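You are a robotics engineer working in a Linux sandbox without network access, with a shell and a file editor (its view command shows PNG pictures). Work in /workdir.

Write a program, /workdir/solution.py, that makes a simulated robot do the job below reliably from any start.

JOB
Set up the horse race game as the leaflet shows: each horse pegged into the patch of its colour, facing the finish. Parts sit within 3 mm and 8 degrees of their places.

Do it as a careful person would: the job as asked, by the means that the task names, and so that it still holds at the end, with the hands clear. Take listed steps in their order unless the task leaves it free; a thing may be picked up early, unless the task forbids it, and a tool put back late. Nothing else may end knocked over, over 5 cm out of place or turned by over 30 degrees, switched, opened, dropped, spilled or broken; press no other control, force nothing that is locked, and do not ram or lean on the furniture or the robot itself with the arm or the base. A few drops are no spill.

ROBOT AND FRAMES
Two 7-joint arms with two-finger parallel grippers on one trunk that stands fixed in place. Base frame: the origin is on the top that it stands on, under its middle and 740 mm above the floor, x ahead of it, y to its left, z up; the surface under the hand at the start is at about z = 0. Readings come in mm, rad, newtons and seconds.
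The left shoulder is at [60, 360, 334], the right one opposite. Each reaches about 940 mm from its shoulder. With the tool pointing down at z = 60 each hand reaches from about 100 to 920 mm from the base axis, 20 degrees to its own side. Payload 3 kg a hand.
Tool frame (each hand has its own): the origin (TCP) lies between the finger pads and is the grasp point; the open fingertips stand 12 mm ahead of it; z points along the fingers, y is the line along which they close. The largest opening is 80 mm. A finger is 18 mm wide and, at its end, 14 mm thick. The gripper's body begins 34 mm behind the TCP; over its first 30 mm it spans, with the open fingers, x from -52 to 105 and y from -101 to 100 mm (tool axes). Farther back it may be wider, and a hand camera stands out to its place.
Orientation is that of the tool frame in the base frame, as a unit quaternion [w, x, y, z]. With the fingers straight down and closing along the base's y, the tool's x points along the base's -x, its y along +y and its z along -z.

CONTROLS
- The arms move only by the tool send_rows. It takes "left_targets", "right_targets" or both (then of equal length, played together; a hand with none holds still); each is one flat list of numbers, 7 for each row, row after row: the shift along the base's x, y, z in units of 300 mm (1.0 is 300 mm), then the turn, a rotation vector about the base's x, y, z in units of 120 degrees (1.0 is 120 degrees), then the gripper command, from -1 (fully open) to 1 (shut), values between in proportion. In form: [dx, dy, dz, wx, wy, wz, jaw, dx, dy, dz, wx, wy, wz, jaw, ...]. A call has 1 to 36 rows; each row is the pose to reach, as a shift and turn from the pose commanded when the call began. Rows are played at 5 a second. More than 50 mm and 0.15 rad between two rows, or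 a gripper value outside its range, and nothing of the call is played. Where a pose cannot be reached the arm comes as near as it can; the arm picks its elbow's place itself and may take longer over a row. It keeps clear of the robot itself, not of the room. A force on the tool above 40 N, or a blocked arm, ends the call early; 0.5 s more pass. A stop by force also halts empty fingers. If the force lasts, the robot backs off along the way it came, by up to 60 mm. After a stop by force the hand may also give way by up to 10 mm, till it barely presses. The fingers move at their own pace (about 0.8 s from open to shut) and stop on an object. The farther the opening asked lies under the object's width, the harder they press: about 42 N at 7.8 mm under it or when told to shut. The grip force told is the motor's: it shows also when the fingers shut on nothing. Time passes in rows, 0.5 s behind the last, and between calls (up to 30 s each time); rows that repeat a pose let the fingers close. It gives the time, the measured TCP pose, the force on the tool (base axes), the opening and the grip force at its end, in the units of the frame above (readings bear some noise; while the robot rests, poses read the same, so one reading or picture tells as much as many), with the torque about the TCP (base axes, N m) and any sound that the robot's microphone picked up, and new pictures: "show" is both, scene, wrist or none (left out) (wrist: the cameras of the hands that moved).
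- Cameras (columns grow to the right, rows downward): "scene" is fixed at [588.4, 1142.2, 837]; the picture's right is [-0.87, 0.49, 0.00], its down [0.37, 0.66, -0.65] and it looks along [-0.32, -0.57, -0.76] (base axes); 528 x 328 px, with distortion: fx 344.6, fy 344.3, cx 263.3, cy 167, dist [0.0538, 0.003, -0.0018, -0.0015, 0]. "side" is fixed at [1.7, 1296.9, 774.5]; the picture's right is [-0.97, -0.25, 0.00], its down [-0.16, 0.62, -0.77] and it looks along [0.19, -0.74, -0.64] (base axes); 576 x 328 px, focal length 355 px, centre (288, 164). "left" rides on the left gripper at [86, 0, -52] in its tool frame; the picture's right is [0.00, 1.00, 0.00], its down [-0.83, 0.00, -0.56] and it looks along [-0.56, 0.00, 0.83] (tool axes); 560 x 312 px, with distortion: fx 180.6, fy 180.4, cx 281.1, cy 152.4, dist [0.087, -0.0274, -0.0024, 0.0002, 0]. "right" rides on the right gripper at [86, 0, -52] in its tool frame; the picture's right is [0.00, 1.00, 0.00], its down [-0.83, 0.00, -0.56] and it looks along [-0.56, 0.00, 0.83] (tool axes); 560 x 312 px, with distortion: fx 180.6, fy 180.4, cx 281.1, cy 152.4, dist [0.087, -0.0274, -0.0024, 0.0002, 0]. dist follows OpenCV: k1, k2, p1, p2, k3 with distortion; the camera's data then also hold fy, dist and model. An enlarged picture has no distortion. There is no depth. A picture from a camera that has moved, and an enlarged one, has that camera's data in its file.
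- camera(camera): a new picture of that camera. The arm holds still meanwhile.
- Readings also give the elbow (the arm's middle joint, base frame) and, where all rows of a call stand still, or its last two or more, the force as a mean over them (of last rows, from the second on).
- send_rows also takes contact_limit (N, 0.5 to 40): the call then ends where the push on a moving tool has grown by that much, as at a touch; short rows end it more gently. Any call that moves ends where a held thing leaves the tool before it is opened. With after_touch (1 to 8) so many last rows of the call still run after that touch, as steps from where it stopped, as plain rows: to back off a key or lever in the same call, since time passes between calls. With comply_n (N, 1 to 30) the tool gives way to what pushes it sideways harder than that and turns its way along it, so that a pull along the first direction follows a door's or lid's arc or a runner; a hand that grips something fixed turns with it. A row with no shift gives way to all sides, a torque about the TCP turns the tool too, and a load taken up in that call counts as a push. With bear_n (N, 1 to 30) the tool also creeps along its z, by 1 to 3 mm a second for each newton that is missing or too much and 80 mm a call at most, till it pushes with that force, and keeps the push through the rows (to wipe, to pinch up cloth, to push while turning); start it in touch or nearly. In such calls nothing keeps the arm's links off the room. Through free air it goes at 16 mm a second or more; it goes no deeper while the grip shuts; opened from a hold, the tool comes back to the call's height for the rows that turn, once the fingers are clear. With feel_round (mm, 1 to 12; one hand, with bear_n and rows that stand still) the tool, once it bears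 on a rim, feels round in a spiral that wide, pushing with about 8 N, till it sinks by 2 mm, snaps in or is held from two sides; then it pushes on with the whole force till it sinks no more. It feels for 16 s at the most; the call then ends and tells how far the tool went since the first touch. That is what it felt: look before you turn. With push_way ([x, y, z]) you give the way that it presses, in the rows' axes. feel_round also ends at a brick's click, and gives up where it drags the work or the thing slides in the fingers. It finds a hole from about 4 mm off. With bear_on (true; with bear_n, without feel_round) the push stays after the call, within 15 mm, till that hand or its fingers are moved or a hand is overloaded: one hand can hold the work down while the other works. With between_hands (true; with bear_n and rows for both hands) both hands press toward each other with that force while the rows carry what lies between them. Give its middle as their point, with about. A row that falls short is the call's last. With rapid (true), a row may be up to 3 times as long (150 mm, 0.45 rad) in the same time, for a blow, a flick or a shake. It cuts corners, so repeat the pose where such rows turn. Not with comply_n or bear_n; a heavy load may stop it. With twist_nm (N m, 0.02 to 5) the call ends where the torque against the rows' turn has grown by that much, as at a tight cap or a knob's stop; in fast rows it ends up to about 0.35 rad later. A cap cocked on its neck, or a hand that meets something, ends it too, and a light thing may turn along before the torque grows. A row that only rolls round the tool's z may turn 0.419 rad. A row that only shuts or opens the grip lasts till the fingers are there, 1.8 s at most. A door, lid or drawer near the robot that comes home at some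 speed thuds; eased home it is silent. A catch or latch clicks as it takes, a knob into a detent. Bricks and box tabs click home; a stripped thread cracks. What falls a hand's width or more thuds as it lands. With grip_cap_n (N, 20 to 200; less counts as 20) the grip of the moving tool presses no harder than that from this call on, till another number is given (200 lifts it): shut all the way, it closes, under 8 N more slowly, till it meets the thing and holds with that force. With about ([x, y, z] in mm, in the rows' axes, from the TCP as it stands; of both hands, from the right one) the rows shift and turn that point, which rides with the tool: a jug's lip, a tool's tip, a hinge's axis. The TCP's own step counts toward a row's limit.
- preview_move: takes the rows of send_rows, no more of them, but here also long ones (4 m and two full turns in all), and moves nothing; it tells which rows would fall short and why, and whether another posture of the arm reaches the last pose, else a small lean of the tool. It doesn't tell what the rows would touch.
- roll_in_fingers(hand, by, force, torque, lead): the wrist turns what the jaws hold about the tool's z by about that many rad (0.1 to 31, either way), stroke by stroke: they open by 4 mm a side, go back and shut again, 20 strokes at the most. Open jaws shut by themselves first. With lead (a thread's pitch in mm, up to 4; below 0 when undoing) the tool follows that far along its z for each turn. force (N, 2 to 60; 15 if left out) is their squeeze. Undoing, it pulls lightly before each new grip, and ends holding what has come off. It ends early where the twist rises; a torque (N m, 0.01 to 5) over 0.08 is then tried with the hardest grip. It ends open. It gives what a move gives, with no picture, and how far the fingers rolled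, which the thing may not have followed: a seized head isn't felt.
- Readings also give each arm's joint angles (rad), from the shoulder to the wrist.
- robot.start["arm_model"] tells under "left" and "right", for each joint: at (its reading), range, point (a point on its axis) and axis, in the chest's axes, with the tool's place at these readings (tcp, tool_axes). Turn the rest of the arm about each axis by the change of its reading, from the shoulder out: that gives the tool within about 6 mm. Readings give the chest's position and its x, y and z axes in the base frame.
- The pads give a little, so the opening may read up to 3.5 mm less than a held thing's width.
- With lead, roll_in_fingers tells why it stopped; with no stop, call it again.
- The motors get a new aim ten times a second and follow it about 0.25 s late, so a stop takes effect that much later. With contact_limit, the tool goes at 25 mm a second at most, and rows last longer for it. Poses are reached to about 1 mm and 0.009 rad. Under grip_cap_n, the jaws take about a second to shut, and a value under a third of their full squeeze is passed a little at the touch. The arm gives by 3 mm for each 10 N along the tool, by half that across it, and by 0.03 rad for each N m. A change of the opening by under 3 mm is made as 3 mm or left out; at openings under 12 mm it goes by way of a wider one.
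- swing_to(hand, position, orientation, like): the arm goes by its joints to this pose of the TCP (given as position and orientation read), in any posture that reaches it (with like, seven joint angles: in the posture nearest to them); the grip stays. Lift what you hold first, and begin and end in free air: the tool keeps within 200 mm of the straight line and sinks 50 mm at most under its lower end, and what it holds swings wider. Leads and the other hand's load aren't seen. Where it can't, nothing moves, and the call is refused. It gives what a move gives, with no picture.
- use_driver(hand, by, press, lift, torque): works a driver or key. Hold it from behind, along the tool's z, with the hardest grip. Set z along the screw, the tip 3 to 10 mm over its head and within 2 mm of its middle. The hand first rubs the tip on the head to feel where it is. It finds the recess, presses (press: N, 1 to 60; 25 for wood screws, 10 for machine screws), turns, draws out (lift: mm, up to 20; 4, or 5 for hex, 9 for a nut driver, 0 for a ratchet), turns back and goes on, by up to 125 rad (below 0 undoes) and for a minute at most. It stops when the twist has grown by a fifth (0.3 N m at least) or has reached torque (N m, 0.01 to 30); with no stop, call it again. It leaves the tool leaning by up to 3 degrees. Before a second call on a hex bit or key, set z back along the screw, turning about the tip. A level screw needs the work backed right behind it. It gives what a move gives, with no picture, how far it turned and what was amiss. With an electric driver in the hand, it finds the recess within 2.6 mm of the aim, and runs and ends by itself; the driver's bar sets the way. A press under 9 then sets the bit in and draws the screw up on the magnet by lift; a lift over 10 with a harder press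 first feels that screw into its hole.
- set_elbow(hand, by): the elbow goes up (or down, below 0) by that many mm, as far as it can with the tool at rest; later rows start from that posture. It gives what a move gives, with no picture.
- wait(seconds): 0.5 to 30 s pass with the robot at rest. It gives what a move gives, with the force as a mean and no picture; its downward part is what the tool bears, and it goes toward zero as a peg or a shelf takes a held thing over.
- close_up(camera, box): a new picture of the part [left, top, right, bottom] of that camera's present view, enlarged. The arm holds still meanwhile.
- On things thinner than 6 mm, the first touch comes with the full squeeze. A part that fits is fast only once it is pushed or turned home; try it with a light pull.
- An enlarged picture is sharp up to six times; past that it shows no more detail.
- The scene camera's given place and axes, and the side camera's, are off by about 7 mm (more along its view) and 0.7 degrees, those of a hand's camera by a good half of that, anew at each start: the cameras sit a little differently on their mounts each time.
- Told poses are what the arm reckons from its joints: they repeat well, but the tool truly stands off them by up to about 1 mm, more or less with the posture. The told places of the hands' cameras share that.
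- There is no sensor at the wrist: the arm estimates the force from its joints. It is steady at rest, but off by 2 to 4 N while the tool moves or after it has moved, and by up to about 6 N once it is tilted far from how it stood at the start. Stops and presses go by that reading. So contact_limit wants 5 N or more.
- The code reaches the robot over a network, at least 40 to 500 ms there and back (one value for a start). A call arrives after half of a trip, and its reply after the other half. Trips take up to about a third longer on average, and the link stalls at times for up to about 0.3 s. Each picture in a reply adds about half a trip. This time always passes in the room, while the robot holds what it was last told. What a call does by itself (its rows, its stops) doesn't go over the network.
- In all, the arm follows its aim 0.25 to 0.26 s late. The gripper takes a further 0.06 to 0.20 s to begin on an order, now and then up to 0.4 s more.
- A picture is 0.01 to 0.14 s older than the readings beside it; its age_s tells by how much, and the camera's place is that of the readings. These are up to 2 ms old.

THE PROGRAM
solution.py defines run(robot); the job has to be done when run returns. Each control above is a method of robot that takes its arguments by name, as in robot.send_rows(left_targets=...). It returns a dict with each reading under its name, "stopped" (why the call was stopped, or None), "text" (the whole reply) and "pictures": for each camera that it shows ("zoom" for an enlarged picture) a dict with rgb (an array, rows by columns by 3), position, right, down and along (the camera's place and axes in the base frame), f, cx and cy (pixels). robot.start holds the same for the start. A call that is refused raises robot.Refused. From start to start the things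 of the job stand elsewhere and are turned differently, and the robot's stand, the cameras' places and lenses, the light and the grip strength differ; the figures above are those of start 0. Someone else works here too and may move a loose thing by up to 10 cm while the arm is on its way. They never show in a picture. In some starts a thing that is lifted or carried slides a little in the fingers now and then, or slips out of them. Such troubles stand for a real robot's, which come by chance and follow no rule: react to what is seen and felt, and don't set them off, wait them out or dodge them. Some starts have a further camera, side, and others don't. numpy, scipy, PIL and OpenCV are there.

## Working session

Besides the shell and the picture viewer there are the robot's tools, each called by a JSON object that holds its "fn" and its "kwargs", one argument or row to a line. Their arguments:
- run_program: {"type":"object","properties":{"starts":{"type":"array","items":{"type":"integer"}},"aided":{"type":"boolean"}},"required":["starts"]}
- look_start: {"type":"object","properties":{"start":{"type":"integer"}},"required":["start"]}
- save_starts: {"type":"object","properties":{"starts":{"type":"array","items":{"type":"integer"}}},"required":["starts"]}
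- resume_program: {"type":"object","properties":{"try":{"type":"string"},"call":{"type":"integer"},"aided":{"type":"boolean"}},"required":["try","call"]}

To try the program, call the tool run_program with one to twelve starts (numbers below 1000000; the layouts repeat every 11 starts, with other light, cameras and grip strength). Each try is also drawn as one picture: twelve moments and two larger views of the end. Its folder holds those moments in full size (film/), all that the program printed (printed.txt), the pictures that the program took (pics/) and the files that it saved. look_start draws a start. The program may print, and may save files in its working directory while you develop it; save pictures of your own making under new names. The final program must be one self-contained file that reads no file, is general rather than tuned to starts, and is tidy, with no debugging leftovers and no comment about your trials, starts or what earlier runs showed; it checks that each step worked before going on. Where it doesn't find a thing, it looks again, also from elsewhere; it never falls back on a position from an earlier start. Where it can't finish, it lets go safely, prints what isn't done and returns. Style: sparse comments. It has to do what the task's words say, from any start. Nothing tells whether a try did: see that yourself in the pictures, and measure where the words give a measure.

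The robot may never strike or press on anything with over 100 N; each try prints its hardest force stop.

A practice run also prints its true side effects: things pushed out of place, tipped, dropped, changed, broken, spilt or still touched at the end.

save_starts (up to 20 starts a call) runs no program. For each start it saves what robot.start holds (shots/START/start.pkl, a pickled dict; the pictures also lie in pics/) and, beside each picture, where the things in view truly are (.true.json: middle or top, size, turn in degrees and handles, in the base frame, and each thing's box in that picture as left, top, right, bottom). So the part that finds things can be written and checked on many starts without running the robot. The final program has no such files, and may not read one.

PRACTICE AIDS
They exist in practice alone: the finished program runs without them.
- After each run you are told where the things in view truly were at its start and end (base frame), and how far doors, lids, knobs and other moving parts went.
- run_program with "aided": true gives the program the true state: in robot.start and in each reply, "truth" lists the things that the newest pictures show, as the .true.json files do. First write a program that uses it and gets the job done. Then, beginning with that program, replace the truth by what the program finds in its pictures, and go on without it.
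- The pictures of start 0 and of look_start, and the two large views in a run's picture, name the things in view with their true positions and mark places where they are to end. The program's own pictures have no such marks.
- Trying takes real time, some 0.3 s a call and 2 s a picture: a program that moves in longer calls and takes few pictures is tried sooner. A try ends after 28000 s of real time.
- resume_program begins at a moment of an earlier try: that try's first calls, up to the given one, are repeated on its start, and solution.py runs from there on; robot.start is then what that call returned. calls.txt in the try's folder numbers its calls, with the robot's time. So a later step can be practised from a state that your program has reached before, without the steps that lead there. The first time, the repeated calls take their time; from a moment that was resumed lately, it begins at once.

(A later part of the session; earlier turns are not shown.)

```bash
cd /workdir && wc -l src/*.py && cat src/j_job.py
```

```text
   143 src/a_geometry.py
   119 src/b2_models.py
   157 src/b_shapes.py
   117 src/c_kinematics.py
   114 src/d2_matching.py
   139 src/d_vision.py
   297 src/e_motion.py
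   123 src/f_cell.py
   119 src/g_finding.py
   277 src/h_planning.py
   240 src/i_survey.py
   337 src/j_job.py
  2182 total


# ---------------------------------------------------------------- handling the parts

TOUCH, BOARD_DRIFT = 8, 8
HELD_FAST, HELD_LOOSELY = (1, .6, 1, .8, .5, .8), (5, .6, 5, .8, 8, .8)


def inspect(arm, part):
    """Fits a resting part to a new picture, in each pose that it was thought to have: the picture, and its pose or None."""
    shape, finds = part.shape, [Find(max(BORNE_OUT, .52 - .05 * part.doubts), None)]
    view = arm.look(shape.corners(part.T, 18))
    for guess in [part.T] + part.rivals:
        T, support = refine(shape, guess, [view], on_level(shape, guess, .6), blockers=arm.cell.obstructions(part))
        if shape.offset(T, guess) < 8:
            finds.append(Find(support - .03 * (guess is not part.T), T))
    part.rivals = []
    return view, ranked(finds)[0].T


def gauge(arm, view):
    """Measures how the held part lies between the fingers, which counts as changed only where that fits clearly better."""
    part, blockers = arm.load, arm.cell.obstructions(arm.load)

    def fit(slack, x=0, z=0, pitch=0):
        start = view.tool @ shift(x, 0, z) @ turn("y", pitch) @ arm.grasp
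        T, support = refine(part.shape, start, [view], slack, view.tool, blockers=blockers)
        return support, inv(view.tool) @ T

    support, hold = fit(HELD_FAST)
    slips = [(0, 0, 0), (4, 0, 0), (-4, 0, 0), (0, 4, 0), (0, -4, 0), (0, 0, 7), (0, 0, -7)]
    if support < BORNE_OUT + .1:
        slips += list(lattice((0, -9, 9), (0, -9, 9), (0, -14, 14, -28, 28)))
    better, slid = max((fit(HELD_LOOSELY, *slip) for slip in slips), key=lambda pair: pair[0])
    if better > max(support + .06, BORNE_OUT):
        arm.take(part, slid)
    elif support > BORNE_OUT:
        arm.hold = hold
    part.T, arm.is_gauged = arm.T @ arm.hold, max(support, better) > BORNE_OUT


def close_on(arm, hold):
    """Shuts the fingers; True if what they have is as wide as meant."""
    opening = arm.opening
    arm.grip(0)
    if -4.5 < arm.width - hold.width < 3:
        return True
    arm.grip(opening)
    return False


def pick(cell, part, station):
    arm = station.arm
    arm.other.park()
    arm.grip(station.opening)
    arm.approach(station.q, up=RISE)
    view, seen = inspect(arm, part)
    if seen is None:
        part.doubts += 1
        return hunt(cell, part, [view])
    if part.shape.offset(seen, part.T) > 8:
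        part.T = seen
        return
    target = seen @ inv(part.T) @ station.T @ inv(view.tool) @ arm.T
    across = (station.T if part.shape.is_round else part.T @ inv(station.hold.T))[:3, 1]
    way_in = shift(*22 * unit(Z_AXIS - across[2] * across))
    arm.slide(shift(z=RISE - 30) @ way_in @ target, way_in @ target, target, contact_limit=TOUCH)
    if arm.T[2, 3] - target[2, 3] > 3.5 or not close_on(arm, station.hold):
        arm.rise(RISE)
        arm.barred.append(station.q)
        part.known = False
        raise Halt(f"the {part.name} was missed")
    arm.take(part, station.hold.T)
    arm.rise(RISE)
    gauge(arm, arm.look(part.shape.corners(part.T, 12)))


def hand_over(cell, part, meeting):
    giver, taker = meeting.giver, meeting.taker
    taker.park()
    taker.grip(meeting.hold.width + 14)
    giver.approach(meeting.giving)
    taker.approach(meeting.taking, back=BACK_OFF)
    planned = giver.hold
    gauge(giver, giver.look(part.shape.corners(part.T, 12)))
    if part.shape.offset(planned, giver.hold) > 5:
        return
    view = taker.look(part.shape.corners(part.T, 15))
    seen, support = refine(part.shape, part.T, [view], (2, 2, 2, .6, .6, .6), giver.T)
    target = (seen if support > BORNE_OUT else part.T) @ inv(planned) @ meeting.T @ inv(view.tool) @ taker.T
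    taker.slide(target @ shift(z=8 - BACK_OFF), target, contact_limit=TOUCH)
    if np.linalg.norm((taker.T - target)[:3, 3]) > 3.5 or not close_on(taker, meeting.hold):
        taker.slide(taker.T @ shift(z=-BACK_OFF), contact_limit=2 * TOUCH)
        taker.barred.append(meeting.taking)
        raise Halt(f"the {part.name} was not handed over")
    giver.load = None
    taker.take(part, inv(meeting.T) @ planned)
    giver.grip(giver.width + 11)
    giver.slide(giver.T @ shift(z=-BACK_OFF), contact_limit=2 * TOUCH)
    giver.park()
    gauge(taker, taker.look(part.shape.corners(part.T, 12)))


def aim(arm, seat):
    """The tool pose that brings the held part to a pose on the board, by one picture of both."""
    cell, part = arm.cell, arm.load
    view = arm.look(np.vstack([part.shape.corners(part.T, 6), part.shape.corners(cell.board.T @ seat, 30)]))
    gauge(arm, view)
    blockers = cell.part_solids()
    board, support = refine(BOARD, cell.board.T, [view], (5, 5, 1, .15, .15, 2), blockers=blockers, most=900)
    if support < BORNE_OUT or np.linalg.norm(((board - cell.board.T) @ seat)[:3, 3]) > BOARD_DRIFT:
        arm.rise(RISE)
        find_board(cell)
        raise Halt("the board was not where it had been")
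    cell.move_floor(cell.board, shift(*board[:2, 3], cell.board.T[2, 3]) @ turn("z", heading(board[:3, 0])))
    return board @ seat @ inv(arm.hold) @ inv(view.tool) @ arm.T


def height_over(arm, target):
    """How far the higher end of the held part is from being down."""
    ends = apply(arm.hold, arm.load.shape.corners())
    return (apply(arm.T, ends) - apply(target, ends))[:, 2].max()


def insert(arm, target):
    """Lowers the held part onto its place, feeling for the holes if it stands on their rims; True once it is seen there."""
    part, goal = arm.load, target @ arm.hold
    arm.slide(shift(z=PEG + 3) @ target, shift(z=-4) @ target, step=4, contact_limit=6)
    if arm.is_gauged and 3 < height_over(arm, target) < PEG + 4:
        arm.feel_down()
    if not -8 < height_over(arm, target) < 4:
        return False
    gauge(arm, arm.look(part.shape.corners(part.T, 12)))
    return part.shape.offset(part.T, goal) < 6


def push_home(arm, closing):
    """Turns a fence that stands ajar about its one peg, between loosened fingers, till the other peg drops in."""
    arm.load = None
    arm.grip(19)
    home = closing @ arm.T
    arm.slide(shift(*6 * unit((home - arm.T)[:3, 3])) @ home, step=2, contact_limit=6)
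    arm.slide(home, step=3)


def release(arm, opening):
    arm.load = None
    arm.grip(opening)
    arm.rise(RISE)


def place(cell, part, slot, station):
    arm = station.arm
    seat = inv(cell.board.T) @ station.T @ station.hold.T
    arm.other.park()
    arm.approach(station.q, up=RISE)
    target = aim(arm, seat)
    for _ in range(3):
        if part.shape.offset(station.hold.T, arm.hold) > 5:
            return arm.rise(max(0, target[2, 3] + RISE - arm.T[2, 3]))
        arm.slide(shift(z=max(0, PEG + 5 - height_over(arm, target))) @ arm.T, shift(z=PEG + 9) @ target, contact_limit=2 * TOUCH)
        target = aim(arm, seat)
        if insert(arm, target):
            if station.closing is not EYE:
                push_home(arm, station.closing)
            release(arm, station.opening + 6 * (station.closing is not EYE))
            part.T = cell.board.T @ slot
            part.known = check_seat(cell, part, part.T, [arm.look(part.shape.corners(part.T, 18))])
            return
    arm.rise(RISE)
    arm.barred.append(station.q)
    raise Halt(f"the {part.name} did not go in")


def set_aside(cell, arm):
    """Lays the held part down on a free spot of the table, if it can in a way in which it rests."""
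    part, things, opening = arm.load, cell.solids(arm.load), min(80, arm.width + 14)
    spots, rng = table_spots(cell), np.random.default_rng(len(arm.barred))
    spots = spots[clearance(cell.leaflet.solids() + KEEP_OFF, spots, 100) > 70]
    hanging = shift(z=2 + arm.outline()[:, 2].max()) @ DOWNWARD @ arm.hold
    for rests in (resting_poses(part.shape, [0]), [hanging]):
        poses = np.array([shift(x, y) @ turn("z", rng.uniform(0, 360)) @ rng.choice(rests) @ rng.choice(part.shape.symmetries)
                          for x, y, _ in rng.choice(spots, 3000)])
        tools = poses @ inv(arm.hold)
        free = (tools[:, 2, 2] < -.4) & (clearance(things[1:], apply(poses, part.shape.hull)).min(1) > 20)
        tools = tools[free & (clearance(things, apply(tools, hand_points(opening, fine=False))).min(1) > 1)][:200]
        q, cost = arm.free_postures(tools, shift(z=RISE) @ tools, things, arm.other.berth(arm.other.rest))
        if np.isfinite(cost).any():
            arm.other.park()
            arm.approach(q[cost.argmin()], up=RISE)
            return put_down(arm)
    raise Halt(f"there is no room to lay down the {part.name}")


def put_down(arm):
    """Lowers the held part till it bears on something, and lets go."""
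    part = arm.load
    arm.slide(shift(z=-apply(part.T, part.shape.hull)[:, 2].min() - 5) @ arm.T, contact_limit=6)
    part.known = False
    release(arm, min(80, arm.width + 14))


def shove(cell, part, station):
    """Pushes a part along with the shut fingers."""
    arm, way = station.arm, unit(station.closing[:3, 3])
    arm.other.park()
    arm.grip(0)
    arm.approach(station.q, up=RISE)
    view, seen = inspect(arm, part)
    moved = np.zeros(3) if seen is None else apply(seen, part.shape.centre) - part.centre
    start, part.known = shift(*(moved @ way) * way) @ station.T @ inv(view.tool) @ arm.T, False
    if not arm.slide(shift(z=30) @ start, start, contact_limit=TOUCH):
        arm.slide(station.closing @ start, contact_limit=TOUCH)
        part.T = shift(*(arm.T - start)[:2, 3]) @ part.T
        arm.slide(shift(*-4 * way) @ arm.T)
    arm.rise(RISE)


# ---------------------------------------------------------------- the job

def choose(cell, parts, goal):
    """That one of the parts that is easiest to bring to the goal, and the way; strays on the board come first."""
    best = np.inf, [], parts[0]
    for part in sorted(parts, key=lambda part: (not cell.stands_on(part, cell.board), np.linalg.norm(part.centre - goal[:3, 3]))):
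        if best[0] > HANDOVER_COST + 2:
            cost, steps = plan(cell, part, goal)
            best = min(best, (cost - 30 * cell.stands_on(part, cell.board), steps, part), key=lambda way: way[0])
    return best[2], best[1]


def make_room(cell, part, goal):
    """Moves a part that has no way to its goal, or one that is in the way there, to where it is easier to handle."""
    blocked = not leavings(cell, part, goal, holds_of(part.shape), cell.arms, 2)
    spot = goal[:3, 3] if blocked else part.centre
    near = [other for other in cell.loose() if clearance(other.solids(), spot, 200) < 110 and other.shoves < 6]
    for other in sorted(near, key=lambda other: clearance(other.solids(), spot, 200) + 30 * other.shoves):
        other.shoves += 1
        for station in takings(cell, other, holds_of(other.shape), 2)[:1]:
            pick(cell, other, station)
            return set_aside(cell, station.arm) if station.arm.load else None
        station = shoving(cell, other)
        if station:
            return shove(cell, other, station)
    part.known = False
    raise Stuck(f"there is no way to bring the {part.name} to its place")


def advance(cell, name, slot):
    """Takes the next step towards having a part in this slot."""
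    for part in cell.parts:
        if part.T is not None and not part.known:
            attempt(hunt, cell, part)
            return
    parts, goal = [part for part in cell.parts if part.name == name and not cell.is_seated(part)], cell.board.T @ slot
    if any(arm.load not in parts + [None] for arm in cell.arms):
        return empty_hands(cell)
    if not any(part.known for part in parts):
        return hunt(cell, parts[0])
    part, steps = choose(cell, [part for part in parts if cell.holder(part)] or [part for part in parts if part.known], goal)
    if not steps and cell.holder(part):
        set_aside(cell, cell.holder(part))
    elif not steps:
        make_room(cell, part, goal)
    elif not cell.holder(part):
        pick(cell, part, steps[0])
    elif len(steps) > 2:
        hand_over(cell, part, steps[1])
    else:
        place(cell, part, slot, steps[1])


def attempt(step, *arguments):
    """Takes a step, and gives the trouble that ended it, if any."""
    try:
        step(*arguments)
    except Halt as trouble:
        print("Setback:", trouble)
        return trouble
    return None


def empty_hands(cell):
    for arm in cell.arms:
        for _ in range(3):
            if arm.load:
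                attempt(set_aside, cell, arm)
        if arm.load:
            attempt(put_down, arm)


def fill(cell, name, slot):
    """Works at a slot till it is filled or too much has gone wrong, starting afresh with empty hands now and then."""
    for _ in range(3):
        for arm in cell.arms:
            arm.barred.clear()
        setbacks = []
        for _ in range(24):
            if not cell.is_filled(name, slot) and len(setbacks) < 4 and not any(isinstance(trouble, Stuck) for trouble in setbacks):
                setbacks += filter(None, [attempt(advance, cell, name, slot)])
        empty_hands(cell)
        if Lost in map(type, setbacks):
            return


def review(cell):
    """Checks the board and each part on it from above, and from other sides what is left in doubt."""
    slots, views = {part: inv(cell.board.T) @ part.T for part in cell.parts if cell.is_seated(part)}, []
    for _ in range(3):
        for view in tour(cell, np.array([part.centre for part in slots]), views) if slots else ():
            board, support = refine(BOARD, cell.board.T, [view], on_level(BOARD, cell.board.T), most=900, blockers=cell.part_solids())
            if support > BORNE_OUT and BOARD.offset(board, cell.board.T) < BOARD_DRIFT:
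                view.remount(inv(view.told) @ cell.board.T @ inv(board) @ view.T)
            else:
                find_board(cell)
            views.append(view)
        for part, slot in slots.items():
            part.known = check_seat(cell, part, cell.board.T @ slot, views)
        slots = {part: slot for part, slot in slots.items() if not cell.is_seated(part)}


def run(robot):
    cell = Cell(robot)
    try:
        get_ready(cell)
        for _ in range(3):
            for name, slot in cell.unfilled():
                if name != "beam" or all(step[0] != "post" for step in cell.unfilled()):
                    fill(cell, name, slot)
            attempt(review, cell)
            if not cell.unfilled():
                break
    except (Halt, robot.Refused) as trouble:
        print("Stopped:", trouble)
    for arm in cell.arms:
        attempt(arm.park)
    undone = ", ".join(name for name, _ in cell.unfilled())
    print(f"Not set up: {undone}" if undone else "The game is set up.")
```

```bash
cd /workdir && cat src/h_planning.py
```

```text
# ---------------------------------------------------------------- choosing grips

# A hold is the part's pose in the tool frame; a station is where and how an arm takes or leaves the part.
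Hold = namedtuple("Hold", "T width cost")
Station = namedtuple("Station", "cost arm hold T q opening closing")
Meeting = namedtuple("Meeting", "giver giving taker taking hold T")
RISE, BACK_OFF, HANDOVER_COST = 60, 55, 5
AJAR, PUSH_GAP = 15, 6

# Closing axis, middle of the gripped spot, width there and a cost.
GRIP_SPOTS = {
    HORSE: [(s * axis, *rest) for s in (1, -1) for axis, *rest in (
        (Y_AXIS, (0, 0, 22), 10, 0), (Y_AXIS, (-10, 0, 23), 10, .5), (Y_AXIS, (10, 0, 24), 10, .4), (Y_AXIS, (17, 0, 31), 10, 1.5),
        (X_AXIS, (0, 0, 22), 62, 1.5), (X_AXIS, (0, 0, -1), 50, .5), (Z_AXIS, (-3, 0, 15), 30.5, 1.5))],
    FENCE: [(Y_AXIS, (x, 0, z), width, cost + (z - 19) / 20) for z in (19, 25)
            for x, width, cost in ((0, 10, .1), (-24, 8, 0), (24, 8, 0), (-48, 10, 1.5), (48, 10, 1.5))]
    + [(Z_AXIS, (0, 0, 15), 30, .5), (Z_AXIS, (-30, 0, 18.5), 20, .3), (Z_AXIS, (30, 0, 18.5), 20, .3)],
    CUP: [(Y_AXIS, (0, 0, 32), 25.6, 0), (Y_AXIS, (0, 0, 2), 22, .5)],
    POST: [(Y_AXIS, (0, 0, z), 14, cost) for z, cost in ((18, .5), (32, .2), (46, 0), (57, 0), (67, .3))],
    BEAM: [(axis, (x, 0, z), width, abs(x) / 100) for axis, z, width in ((Y_AXIS, 14, 16), (Z_AXIS, 13, 26))
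           for x in (-75, -55, -30, 0, 30, 55, 75)]}
# Roll and yaw by which the hand may be askew to the part, from square on to bold.
SKEWS = [[(0, 0)], list(lattice((0, -4, 4, -8, 8), (0,))), [*lattice((0, -8, 8, -16, 16), (0, -15, 15, -30, 30)), *lattice((-25, 25, -35, 35), (0,))]]


@functools.cache
def holds_of(shape):
    holds = []
    for axis, centre, width, cost in GRIP_SPOTS[shape]:
        tools = np.array([frame(axis, np.roll(np.abs(axis), 1), centre) @ turn("y", a) @ shift(z=-depth)
                          for a, depth in lattice(np.arange(0, 360, 15), (0, 4.5, 8.5) + (13,) * bool(axis[2]))])
        X = apply(inv(tools), shape.skin[::3])
        free = np.minimum(clearance(PALM, X, 5) - 3.5, clearance(fingers(width + 1), X, 1)).min(1) > 0
        holds += [Hold(inv(T), width, cost + (np.linalg.norm(T[:3, 3] - centre) / 8) ** 2) for T in tools[free]]
    return holds


def is_watchable(shape, hold):
    """Whether the hand's camera has an end of the held part in view."""
    d = apply(inv(CAMERA) @ hold, np.array([(x, 0, shape.hi[2]) for x in (shape.lo[0], shape.hi[0])]))
    return shape is not BEAM or (np.abs(d[:, 1]) < .72 * d[:, 2]).any()


def crowding(gap, least):
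    return np.where(gap < least, np.inf, 2 * (1 - np.minimum(gap, 9) / 9) ** 2)


def hand_cost(cell, part, tools, opening):
    """A cost for each tool pose that grows as the hand nears anything but the part."""
    X = apply(tools, hand_points(opening))
    others = [apply(other.T, other.shape.hull) for other in cell.parts if other is not part and other.T is not None]
    others = np.vstack(others + [np.zeros((0, 3))])
    others = others[np.linalg.norm(others - tools[:, :3, 3].mean(0), axis=1) < 240]
    return (crowding(clearance([TABLE] + cell.floors(), X, 9).min(1), 1.2) / 2 + crowding(clearance(cell.fixtures(), X, 9).min(1), 1.5)
            + crowding(clearance(PALM + fingers(opening), apply(inv(tools), others), 9).min(1, initial=9), 1.5))


def askew(tools, pivots, roll, yaw):
    turns = Rotation.from_rotvec(np.radians(yaw) * Z_AXIS) * Rotation.from_rotvec(np.radians(roll) * unit(np.cross(tools[:, :3, 1], Z_AXIS)))
    out = tools.copy()
    out[:, :3, :3], out[:, :3, 3] = turns.as_matrix() @ tools[:, :3, :3], pivots + turns.apply(tools[:, :3, 3] - pivots)
    return out


def approaches(cell, part, T, holds, skews, placing):
    """The free tool poses from above for the part at T: rows of cost, hold number, pose and opening."""
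    square = T @ part.shape.symmetries[:, None] @ inv(np.array([hold.T for hold in holds]))
    slant = np.abs(square[..., 2, 1])
    turns, which = np.nonzero((square[..., 2, 2] < -.45) & (slant < np.clip(slant.min(0) + .05, .2, .2 if placing else .72)))
    square, found = square[turns, which], []
    widths = np.array([hold.width for hold in holds])[which]
    for roll, yaw in skews if len(square) else ():
        tools = askew(square, (T if placing else square)[..., :3, 3], roll, yaw)
        cost = abs(roll) / (3 if placing else 5) + abs(yaw) / 8 + 3 * (1 + tools[:, 2, 2]) + placing * 10 * (tools[:, 2, 2] + .68).clip(0)
        cost += 8 * (np.abs(square[:, 2, 1]) - .2).clip(0)
        wanted = apply(tools, hand_points(10, fine=False))[..., 2].min(1) > 1
        for width, (spare, price) in itertools.product(set(widths), ((7, 0),) if placing else ((14, 0), (7, .8))):
            rows, opening = np.flatnonzero(wanted & (widths == width)), min(80, width + spare + .6 * abs(yaw) + .3 * abs(roll) * (not placing))
            if len(rows) and (roll or yaw) and not placing:
                rows = rows[clearance(PALM + fingers(opening), apply(inv(tools[rows]) @ T, part.shape.skin[::5]), 3).min(1) > 2]
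            for i, near in zip(rows, hand_cost(cell, part, tools[rows], opening)) if len(rows) else ():
                wanted[i] = near > .8
                if near < np.inf:
                    found.append((cost[i] + near + price, which[i], tools[i], opening))
    return found


def stations(cell, part, found, holds, arms, closing=EYE):
    """For each arm and hold the best of the approaches, the cheapest first. Closing is a move that has to follow."""
    best, tools = {}, np.array([row[2] for row in found])
    for arm in arms if found else ():
        q, strain = arm.free_postures(closing @ tools, shift(z=RISE) @ tools, cell.solids(part), arm.other.berth(arm.other.rest))
        totals = strain + arm.reluctance + [row[0] + HANDOVER_COST * (closing is not EYE) for row in found]
        for i in np.argsort(totals)[:np.isfinite(totals).sum()]:
            _, number, tool, opening = found[i]
            best.setdefault((arm, number), Station(totals[i], arm, holds[number], tool, q[i], opening, closing))
    return sorted(best.values(), key=lambda station: station.cost + station.hold.cost)


def takings(cell, part, holds, boldness):
    pegged = clearance(cell.floors(), apply(part.T, part.shape.hull)).min() < -5
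    skews = SKEWS[min(boldness, 2 - pegged) * (not part.shape.is_round)]
    return stations(cell, part, approaches(cell, part, part.T, holds, skews, False), holds, cell.arms)


def hinged_leavings(cell, fence, goal, holds, arms, end):
    """Ways to set a fence ajar, with the peg at one end in its hole, and then to push its other end home."""
    reach = end * PEG_REACH[FENCE]
    yaw = end * AJAR * np.sign((inv(cell.board.T) @ goal)[1, 3])
    T = goal @ shift(reach) @ turn("z", yaw) @ shift(z=3) @ turn("y", end * 4.2) @ shift(-reach)
    if clearance(cell.part_solids(fence), apply(T, FENCE.hull)).min() < 3:
        return []
    free, home = (apply(place, np.array([-1.1 * reach, 0, 25])) * [1, 1, 0] for place in (T, goal))
    closing = shift(*home) @ turn("z", yaw / 2) @ shift(*-free)
    found = [(cost, number, tool, opening) for cost, number, tool, opening in approaches(cell, fence, T, holds, SKEWS[0], True)
             if np.linalg.norm((tool[:3, 3] - free)[:2]) < 9 and hand_cost(cell, fence, closing @ tool[None], opening + 6) < np.inf]
    return stations(cell, fence, found, holds, arms, closing)


def leavings(cell, part, goal, holds, arms, boldness):
    strays = [solid for other in cell.loose() if other is not part for solid in other.solids()]
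    if clearance(strays, apply(goal, part.shape.skin[::5])).min() < 2:
        return []
    skews = SKEWS[min(boldness, 1) * (not part.shape.is_round)]
    found = stations(cell, part, approaches(cell, part, goal, holds, skews, True), holds, arms)
    if part.shape is FENCE and boldness and not any(station.cost < HANDOVER_COST + 2 for station in found):
        found += [station for end in (1, -1) for station in hinged_leavings(cell, part, goal, holds, arms, end)]
    return sorted(found, key=lambda station: station.cost + station.hold.cost)


def sharing_costs(shape, first, seconds):
    """How well each second hold goes with the first: costs, and the second's tool pose in the first's frame."""
    tools = first.T @ shape.symmetries[::1 + shape.is_round, None] @ inv(np.array([hold.T for hold in seconds]))
    mine, gap = PALM + fingers(first.width + 10), np.zeros(tools.shape[:2])
    apart = np.linalg.norm(tools[..., :3, 3] - 150 * tools[..., :3, 2] + 150 * Z_AXIS, axis=-1) > 150
    for width in {hold.width for hold in seconds}:
        rows = np.array([hold.width == width for hold in seconds]) & apart
        gap[rows] = clearance(mine, apply(tools[rows], hand_points(width + 14, fine=False)), 15).min(1, initial=15)
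    cost = 1.5 * crowding(gap * .6, 2.5) + .6 * np.abs(tools[..., 2, 2] + .2)
    return cost.min(0), tools[cost.argmin(0), np.arange(len(seconds))]


def meeting(cell, part, giver, first, second, relative):
    """Postures in which the giver, with the first hold, can pass the part on, or None."""
    taker = giver.other
    sweeps = [relative @ shift(z=-back) for back in (0, 15, 35)] + [shift(z=back) @ relative for back in (15, 35)]
    if clearance(PALM + fingers(first.width + 10), apply(np.array(sweeps), hand_points(second.width + 14))).min() < 3.5:
        return None
    wrists = np.array([-200 * Z_AXIS, apply(relative, -200 * Z_AXIS)])
    across = unit(wrists[1] - wrists[0]) * np.sign(taker.chain.shoulder[1])
    middle = relative[:3, 3] / 2
    up = wrists.mean(0) - middle + [1, .1, 0]
    local = inv(frame(across, unit(up - (up @ across) * across), middle))
    board = cell.board.T[1, 3]
    places = lattice((300, 390, 480), np.linspace(0, .8 * board, 2 + int(abs(board) / 150)), (190, 260, 340), (-35, 0, 35), (0, 35, 70))
    tools = np.array([shift(x, y, z) @ turn("z", yaw) @ turn("y", -pitch) @ local for x, y, z, yaw, pitch in places])
    solids = cell.solids(part)
    giving, cost = giver.free_postures(tools, tools @ shift(z=-BACK_OFF), solids, [])
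    taking, strain = taker.free_postures(tools @ relative, tools @ relative @ shift(z=-BACK_OFF), solids, [])
    cost = .5 * (cost + strain) + (places[:, 2] - 190) / 200 + np.abs(places[:, 1] - board) / 500
    laden = np.vstack([hand_points(first.width + 10, fine=False), apply(first.T, part.shape.hull)])
    for i in np.argsort(cost)[:min(40, np.isfinite(cost).sum())]:
        sides = (giver, giving[i], laden, taking[i]), (taker, taking[i], hand_points(second.width + 14, fine=False), giving[i])
        if all(arm.room(q, points, solids + STAND + arm.other.links(opposite)[:WRIST + 2])[0] > 22 for arm, q, points, opposite in sides):
            return Meeting(giver, giving[i], taker, taking[i], second, relative)
    return None


def relays(cell, part, starts, ends):
    """Ways from a start to an end by one or two hand-overs: their costs, ends and hand-overs, the cheapest first."""
    shape, holds, ways = part.shape, holds_of(part.shape), []
    for start in starts[:30]:
        others = [end for end in ends if end.arm is not start.arm][:60]
        for end, cost, relative in zip(others, *sharing_costs(shape, start.hold, [end.hold for end in others])) if others else ():
            ways.append((HANDOVER_COST + cost + end.hold.cost, start, end, [(start.arm, start.hold, end.hold, relative)]))
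    if min((way[0] + way[1].cost + way[2].cost for way in ways), default=np.inf) > 3.2 * HANDOVER_COST:
        prices = np.array([hold.cost for hold in holds])
        for arm in cell.arms:
            firsts, lasts = ([(s, *sharing_costs(shape, s.hold, holds)) for s in [s for s in side if s.arm is arm][:10]] for side in (starts, ends))
            for (start, there, outward), (end, back, inward) in itertools.product(firsts, lasts):
                i = np.argmin(there + back + prices)
                steps = [(arm, start.hold, holds[i], outward[i]), (arm.other, holds[i], end.hold, inv(inward[i]))]
                ways.append((2 * HANDOVER_COST + there[i] + back[i] + prices[i] + end.hold.cost, start, end, steps))
    ways = [(cost + start.cost + start.hold.cost + end.cost, start, end, steps) for cost, start, end, steps in ways]
    return sorted((way for way in ways if way[0] < np.inf), key=lambda way: way[0])


def plan(cell, part, goal):
    """The cheapest way to bring the part to its goal: its cost and the stations and meetings on it, none if there is no way."""
    holds, holder, best = holds_of(part.shape), cell.holder(part), (np.inf, [])
    for boldness, enough in enumerate((7, 30, 0)):
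        if holder:
            starts = [Station(0, holder, holder.held(), None, None, None, None)]
            ends = leavings(cell, part, goal, [starts[0].hold], [holder], boldness)
        else:
            starts, ends = takings(cell, part, holds, boldness), []
        if not ends or ends[0].cost > 2 * HANDOVER_COST:
            ends += leavings(cell, part, goal, [hold for hold in holds if is_watchable(part.shape, hold.T)], cell.arms, boldness)
        direct = [(start.cost + start.hold.cost + end.cost, [start, end]) for start in starts for end in ends
                  if start.arm is end.arm and start.hold is end.hold]
        best = min(direct + [best], key=lambda way: way[0])
        for cost, start, end, steps in relays(cell, part, starts, ends)[:12] if boldness and best[0] > 2 * HANDOVER_COST else ():
            meetings = [meeting(cell, part, *step) for step in steps] if cost < best[0] else [None]
            if all(meetings):
                best = cost, [start, *meetings, end]
        if best[0] < enough:
            break
    return best


def slides(cell, part):
    """Level shifts by which the part can be pushed over what it lies on, the shortest first."""
    X, floors, found = apply(part.T, part.shape.hull), cell.floors(), []
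    limits = [(solid, min(solid.distance(X).min() - 3, 1)) for solid in cell.solids(part)[1:] + STAND]
    for bearing in np.radians(heading(cell.board.T[:3, 0]) + np.arange(0, 360, 2.5)):
        steps = np.arange(0, 400, 8)[:, None] * [np.cos(bearing), np.sin(bearing), 0]
        feet = (part.centre + steps) * [1, 1, 0] + Z_AXIS
        free = ((clearance(floors, feet) < 0) | (clearance(floors, feet[0]) > 0)) & (feet[:, 0] >= min(feet[0, 0], 60))
        for solid, least in limits:
            free &= clearance([solid], X + steps[:, None], 2).min(1) > least
        found += list(steps[np.logical_and.accumulate(free)][3:])
    return sorted(found, key=np.linalg.norm)


def pushes(cell, part, way):
    """The ways to set the shut fingers down behind the part so as to push it this way, the cheapest first."""
    track = shift(*part.centre[:2]) @ turn("z", heading(way))
    X, tools, costs = apply(inv(track) @ part.T, part.shape.skin[::3]), [], []
    for level, yaw, tilt in lattice((3, BOARD_HEIGHT + 3), np.arange(0, 360, 15), np.arange(-60, 61, 12)):
        T = shift(z=level) @ turn("z", yaw) @ DOWNWARD @ turn("y", tilt) @ shift(9 * np.sign(tilt), 0, -12)
        low = apply(T, hand_points(0))
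        low = low[low[:, 2] < max(X[:, 2].max(), level) + 3]
        ahead = X[(X[:, 1] > low[:, 1].min() - 4) & (X[:, 1] < low[:, 1].max() + 4) & (X[:, 2] > level + 1)]
        if len(ahead) > 5:
            tools.append(track @ shift(ahead[:, 0].min() - low[:, 0].max() - PUSH_GAP) @ T)
            costs.append(level / 20 + abs(tilt) / 30 + 1.5 * abs(np.sin(np.radians(2 * yaw))))
    costs += hand_cost(cell, part, np.array(tools), 0)
    found = [(costs[i], i, tools[i], 0) for i in np.flatnonzero(costs < np.inf)]
    return stations(cell, part, found, [Hold(EYE, 0, 0)] * len(tools), cell.arms)


def clear_share(cell, part, push, step):
    """How much of this shift the pushing arm can make while it stays clear."""
    arm, shares, hand = push.arm, span(0, 1, 15 / np.linalg.norm(step)), hand_points(0, fine=False)
    tools, track = np.array([shift(*share * step) @ push.T for share in shares]), [push.q]
    for T in tools[np.logical_and.accumulate(hand_cost(cell, part, tools, 0) < np.inf)][1:]:
        q = arm.nearest_posture(T, track[-1])
        if q is None or arm.travel(q, track[-1]) > .6 or arm.moved(q, RISE) is None:
            break
        track.append(q)
    gaps = np.minimum(arm.room(track, hand[:0], cell.solids(part)), arm.room(track, hand, arm.other.berth(arm.other.rest)))
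    return shares[:len(track)][np.logical_and.accumulate(gaps > 2)].max(initial=0)


def shoving(cell, part):
    """How to push a part that can't be gripped to where it can, or at least has more room; or None."""
    home, goals, best = part.T, [], (np.inf, None)
    lengthwise = heading(home[:3, (part.shape.hi - part.shape.lo).argmax()])
    for step in slides(cell, part):
        length = np.linalg.norm(step)
        if all(length / 40 < price + 12 and np.linalg.norm(step - other) > 20 + length / 8 for price, other in goals):
            part.T = shift(*step) @ home
            grips = [grip.cost + grip.hold.cost for grip in takings(cell, part, holds_of(part.shape), 0)]
            room = clearance(cell.leaflet.solids() + KEEP_OFF, part.centre, 130) + clearance(cell.part_solids(part), part.centre, 50)
            slant = abs(np.sin(2 * np.radians(heading(step) - lengthwise)))
            goals.append((length / 40 + min(grips + [40 - room / 8]) + 3 - room / 60 + 3 * slant, step))
    part.T = home
    for price, step in sorted(goals, key=lambda goal: goal[0])[:40]:
        step = step + PUSH_GAP * unit(step)
        for push in pushes(cell, part, step)[:30] if price + 1 < best[0] else ():
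            share = clear_share(cell, part, push, step) if price + push.cost < best[0] else 0
            cost = price + push.cost + (share < 1) * (16 - 12 * share)
            if share * np.linalg.norm(step) > 20 + PUSH_GAP and cost < best[0]:
                best = cost, push._replace(closing=shift(*share * step))
    return best[1]
```

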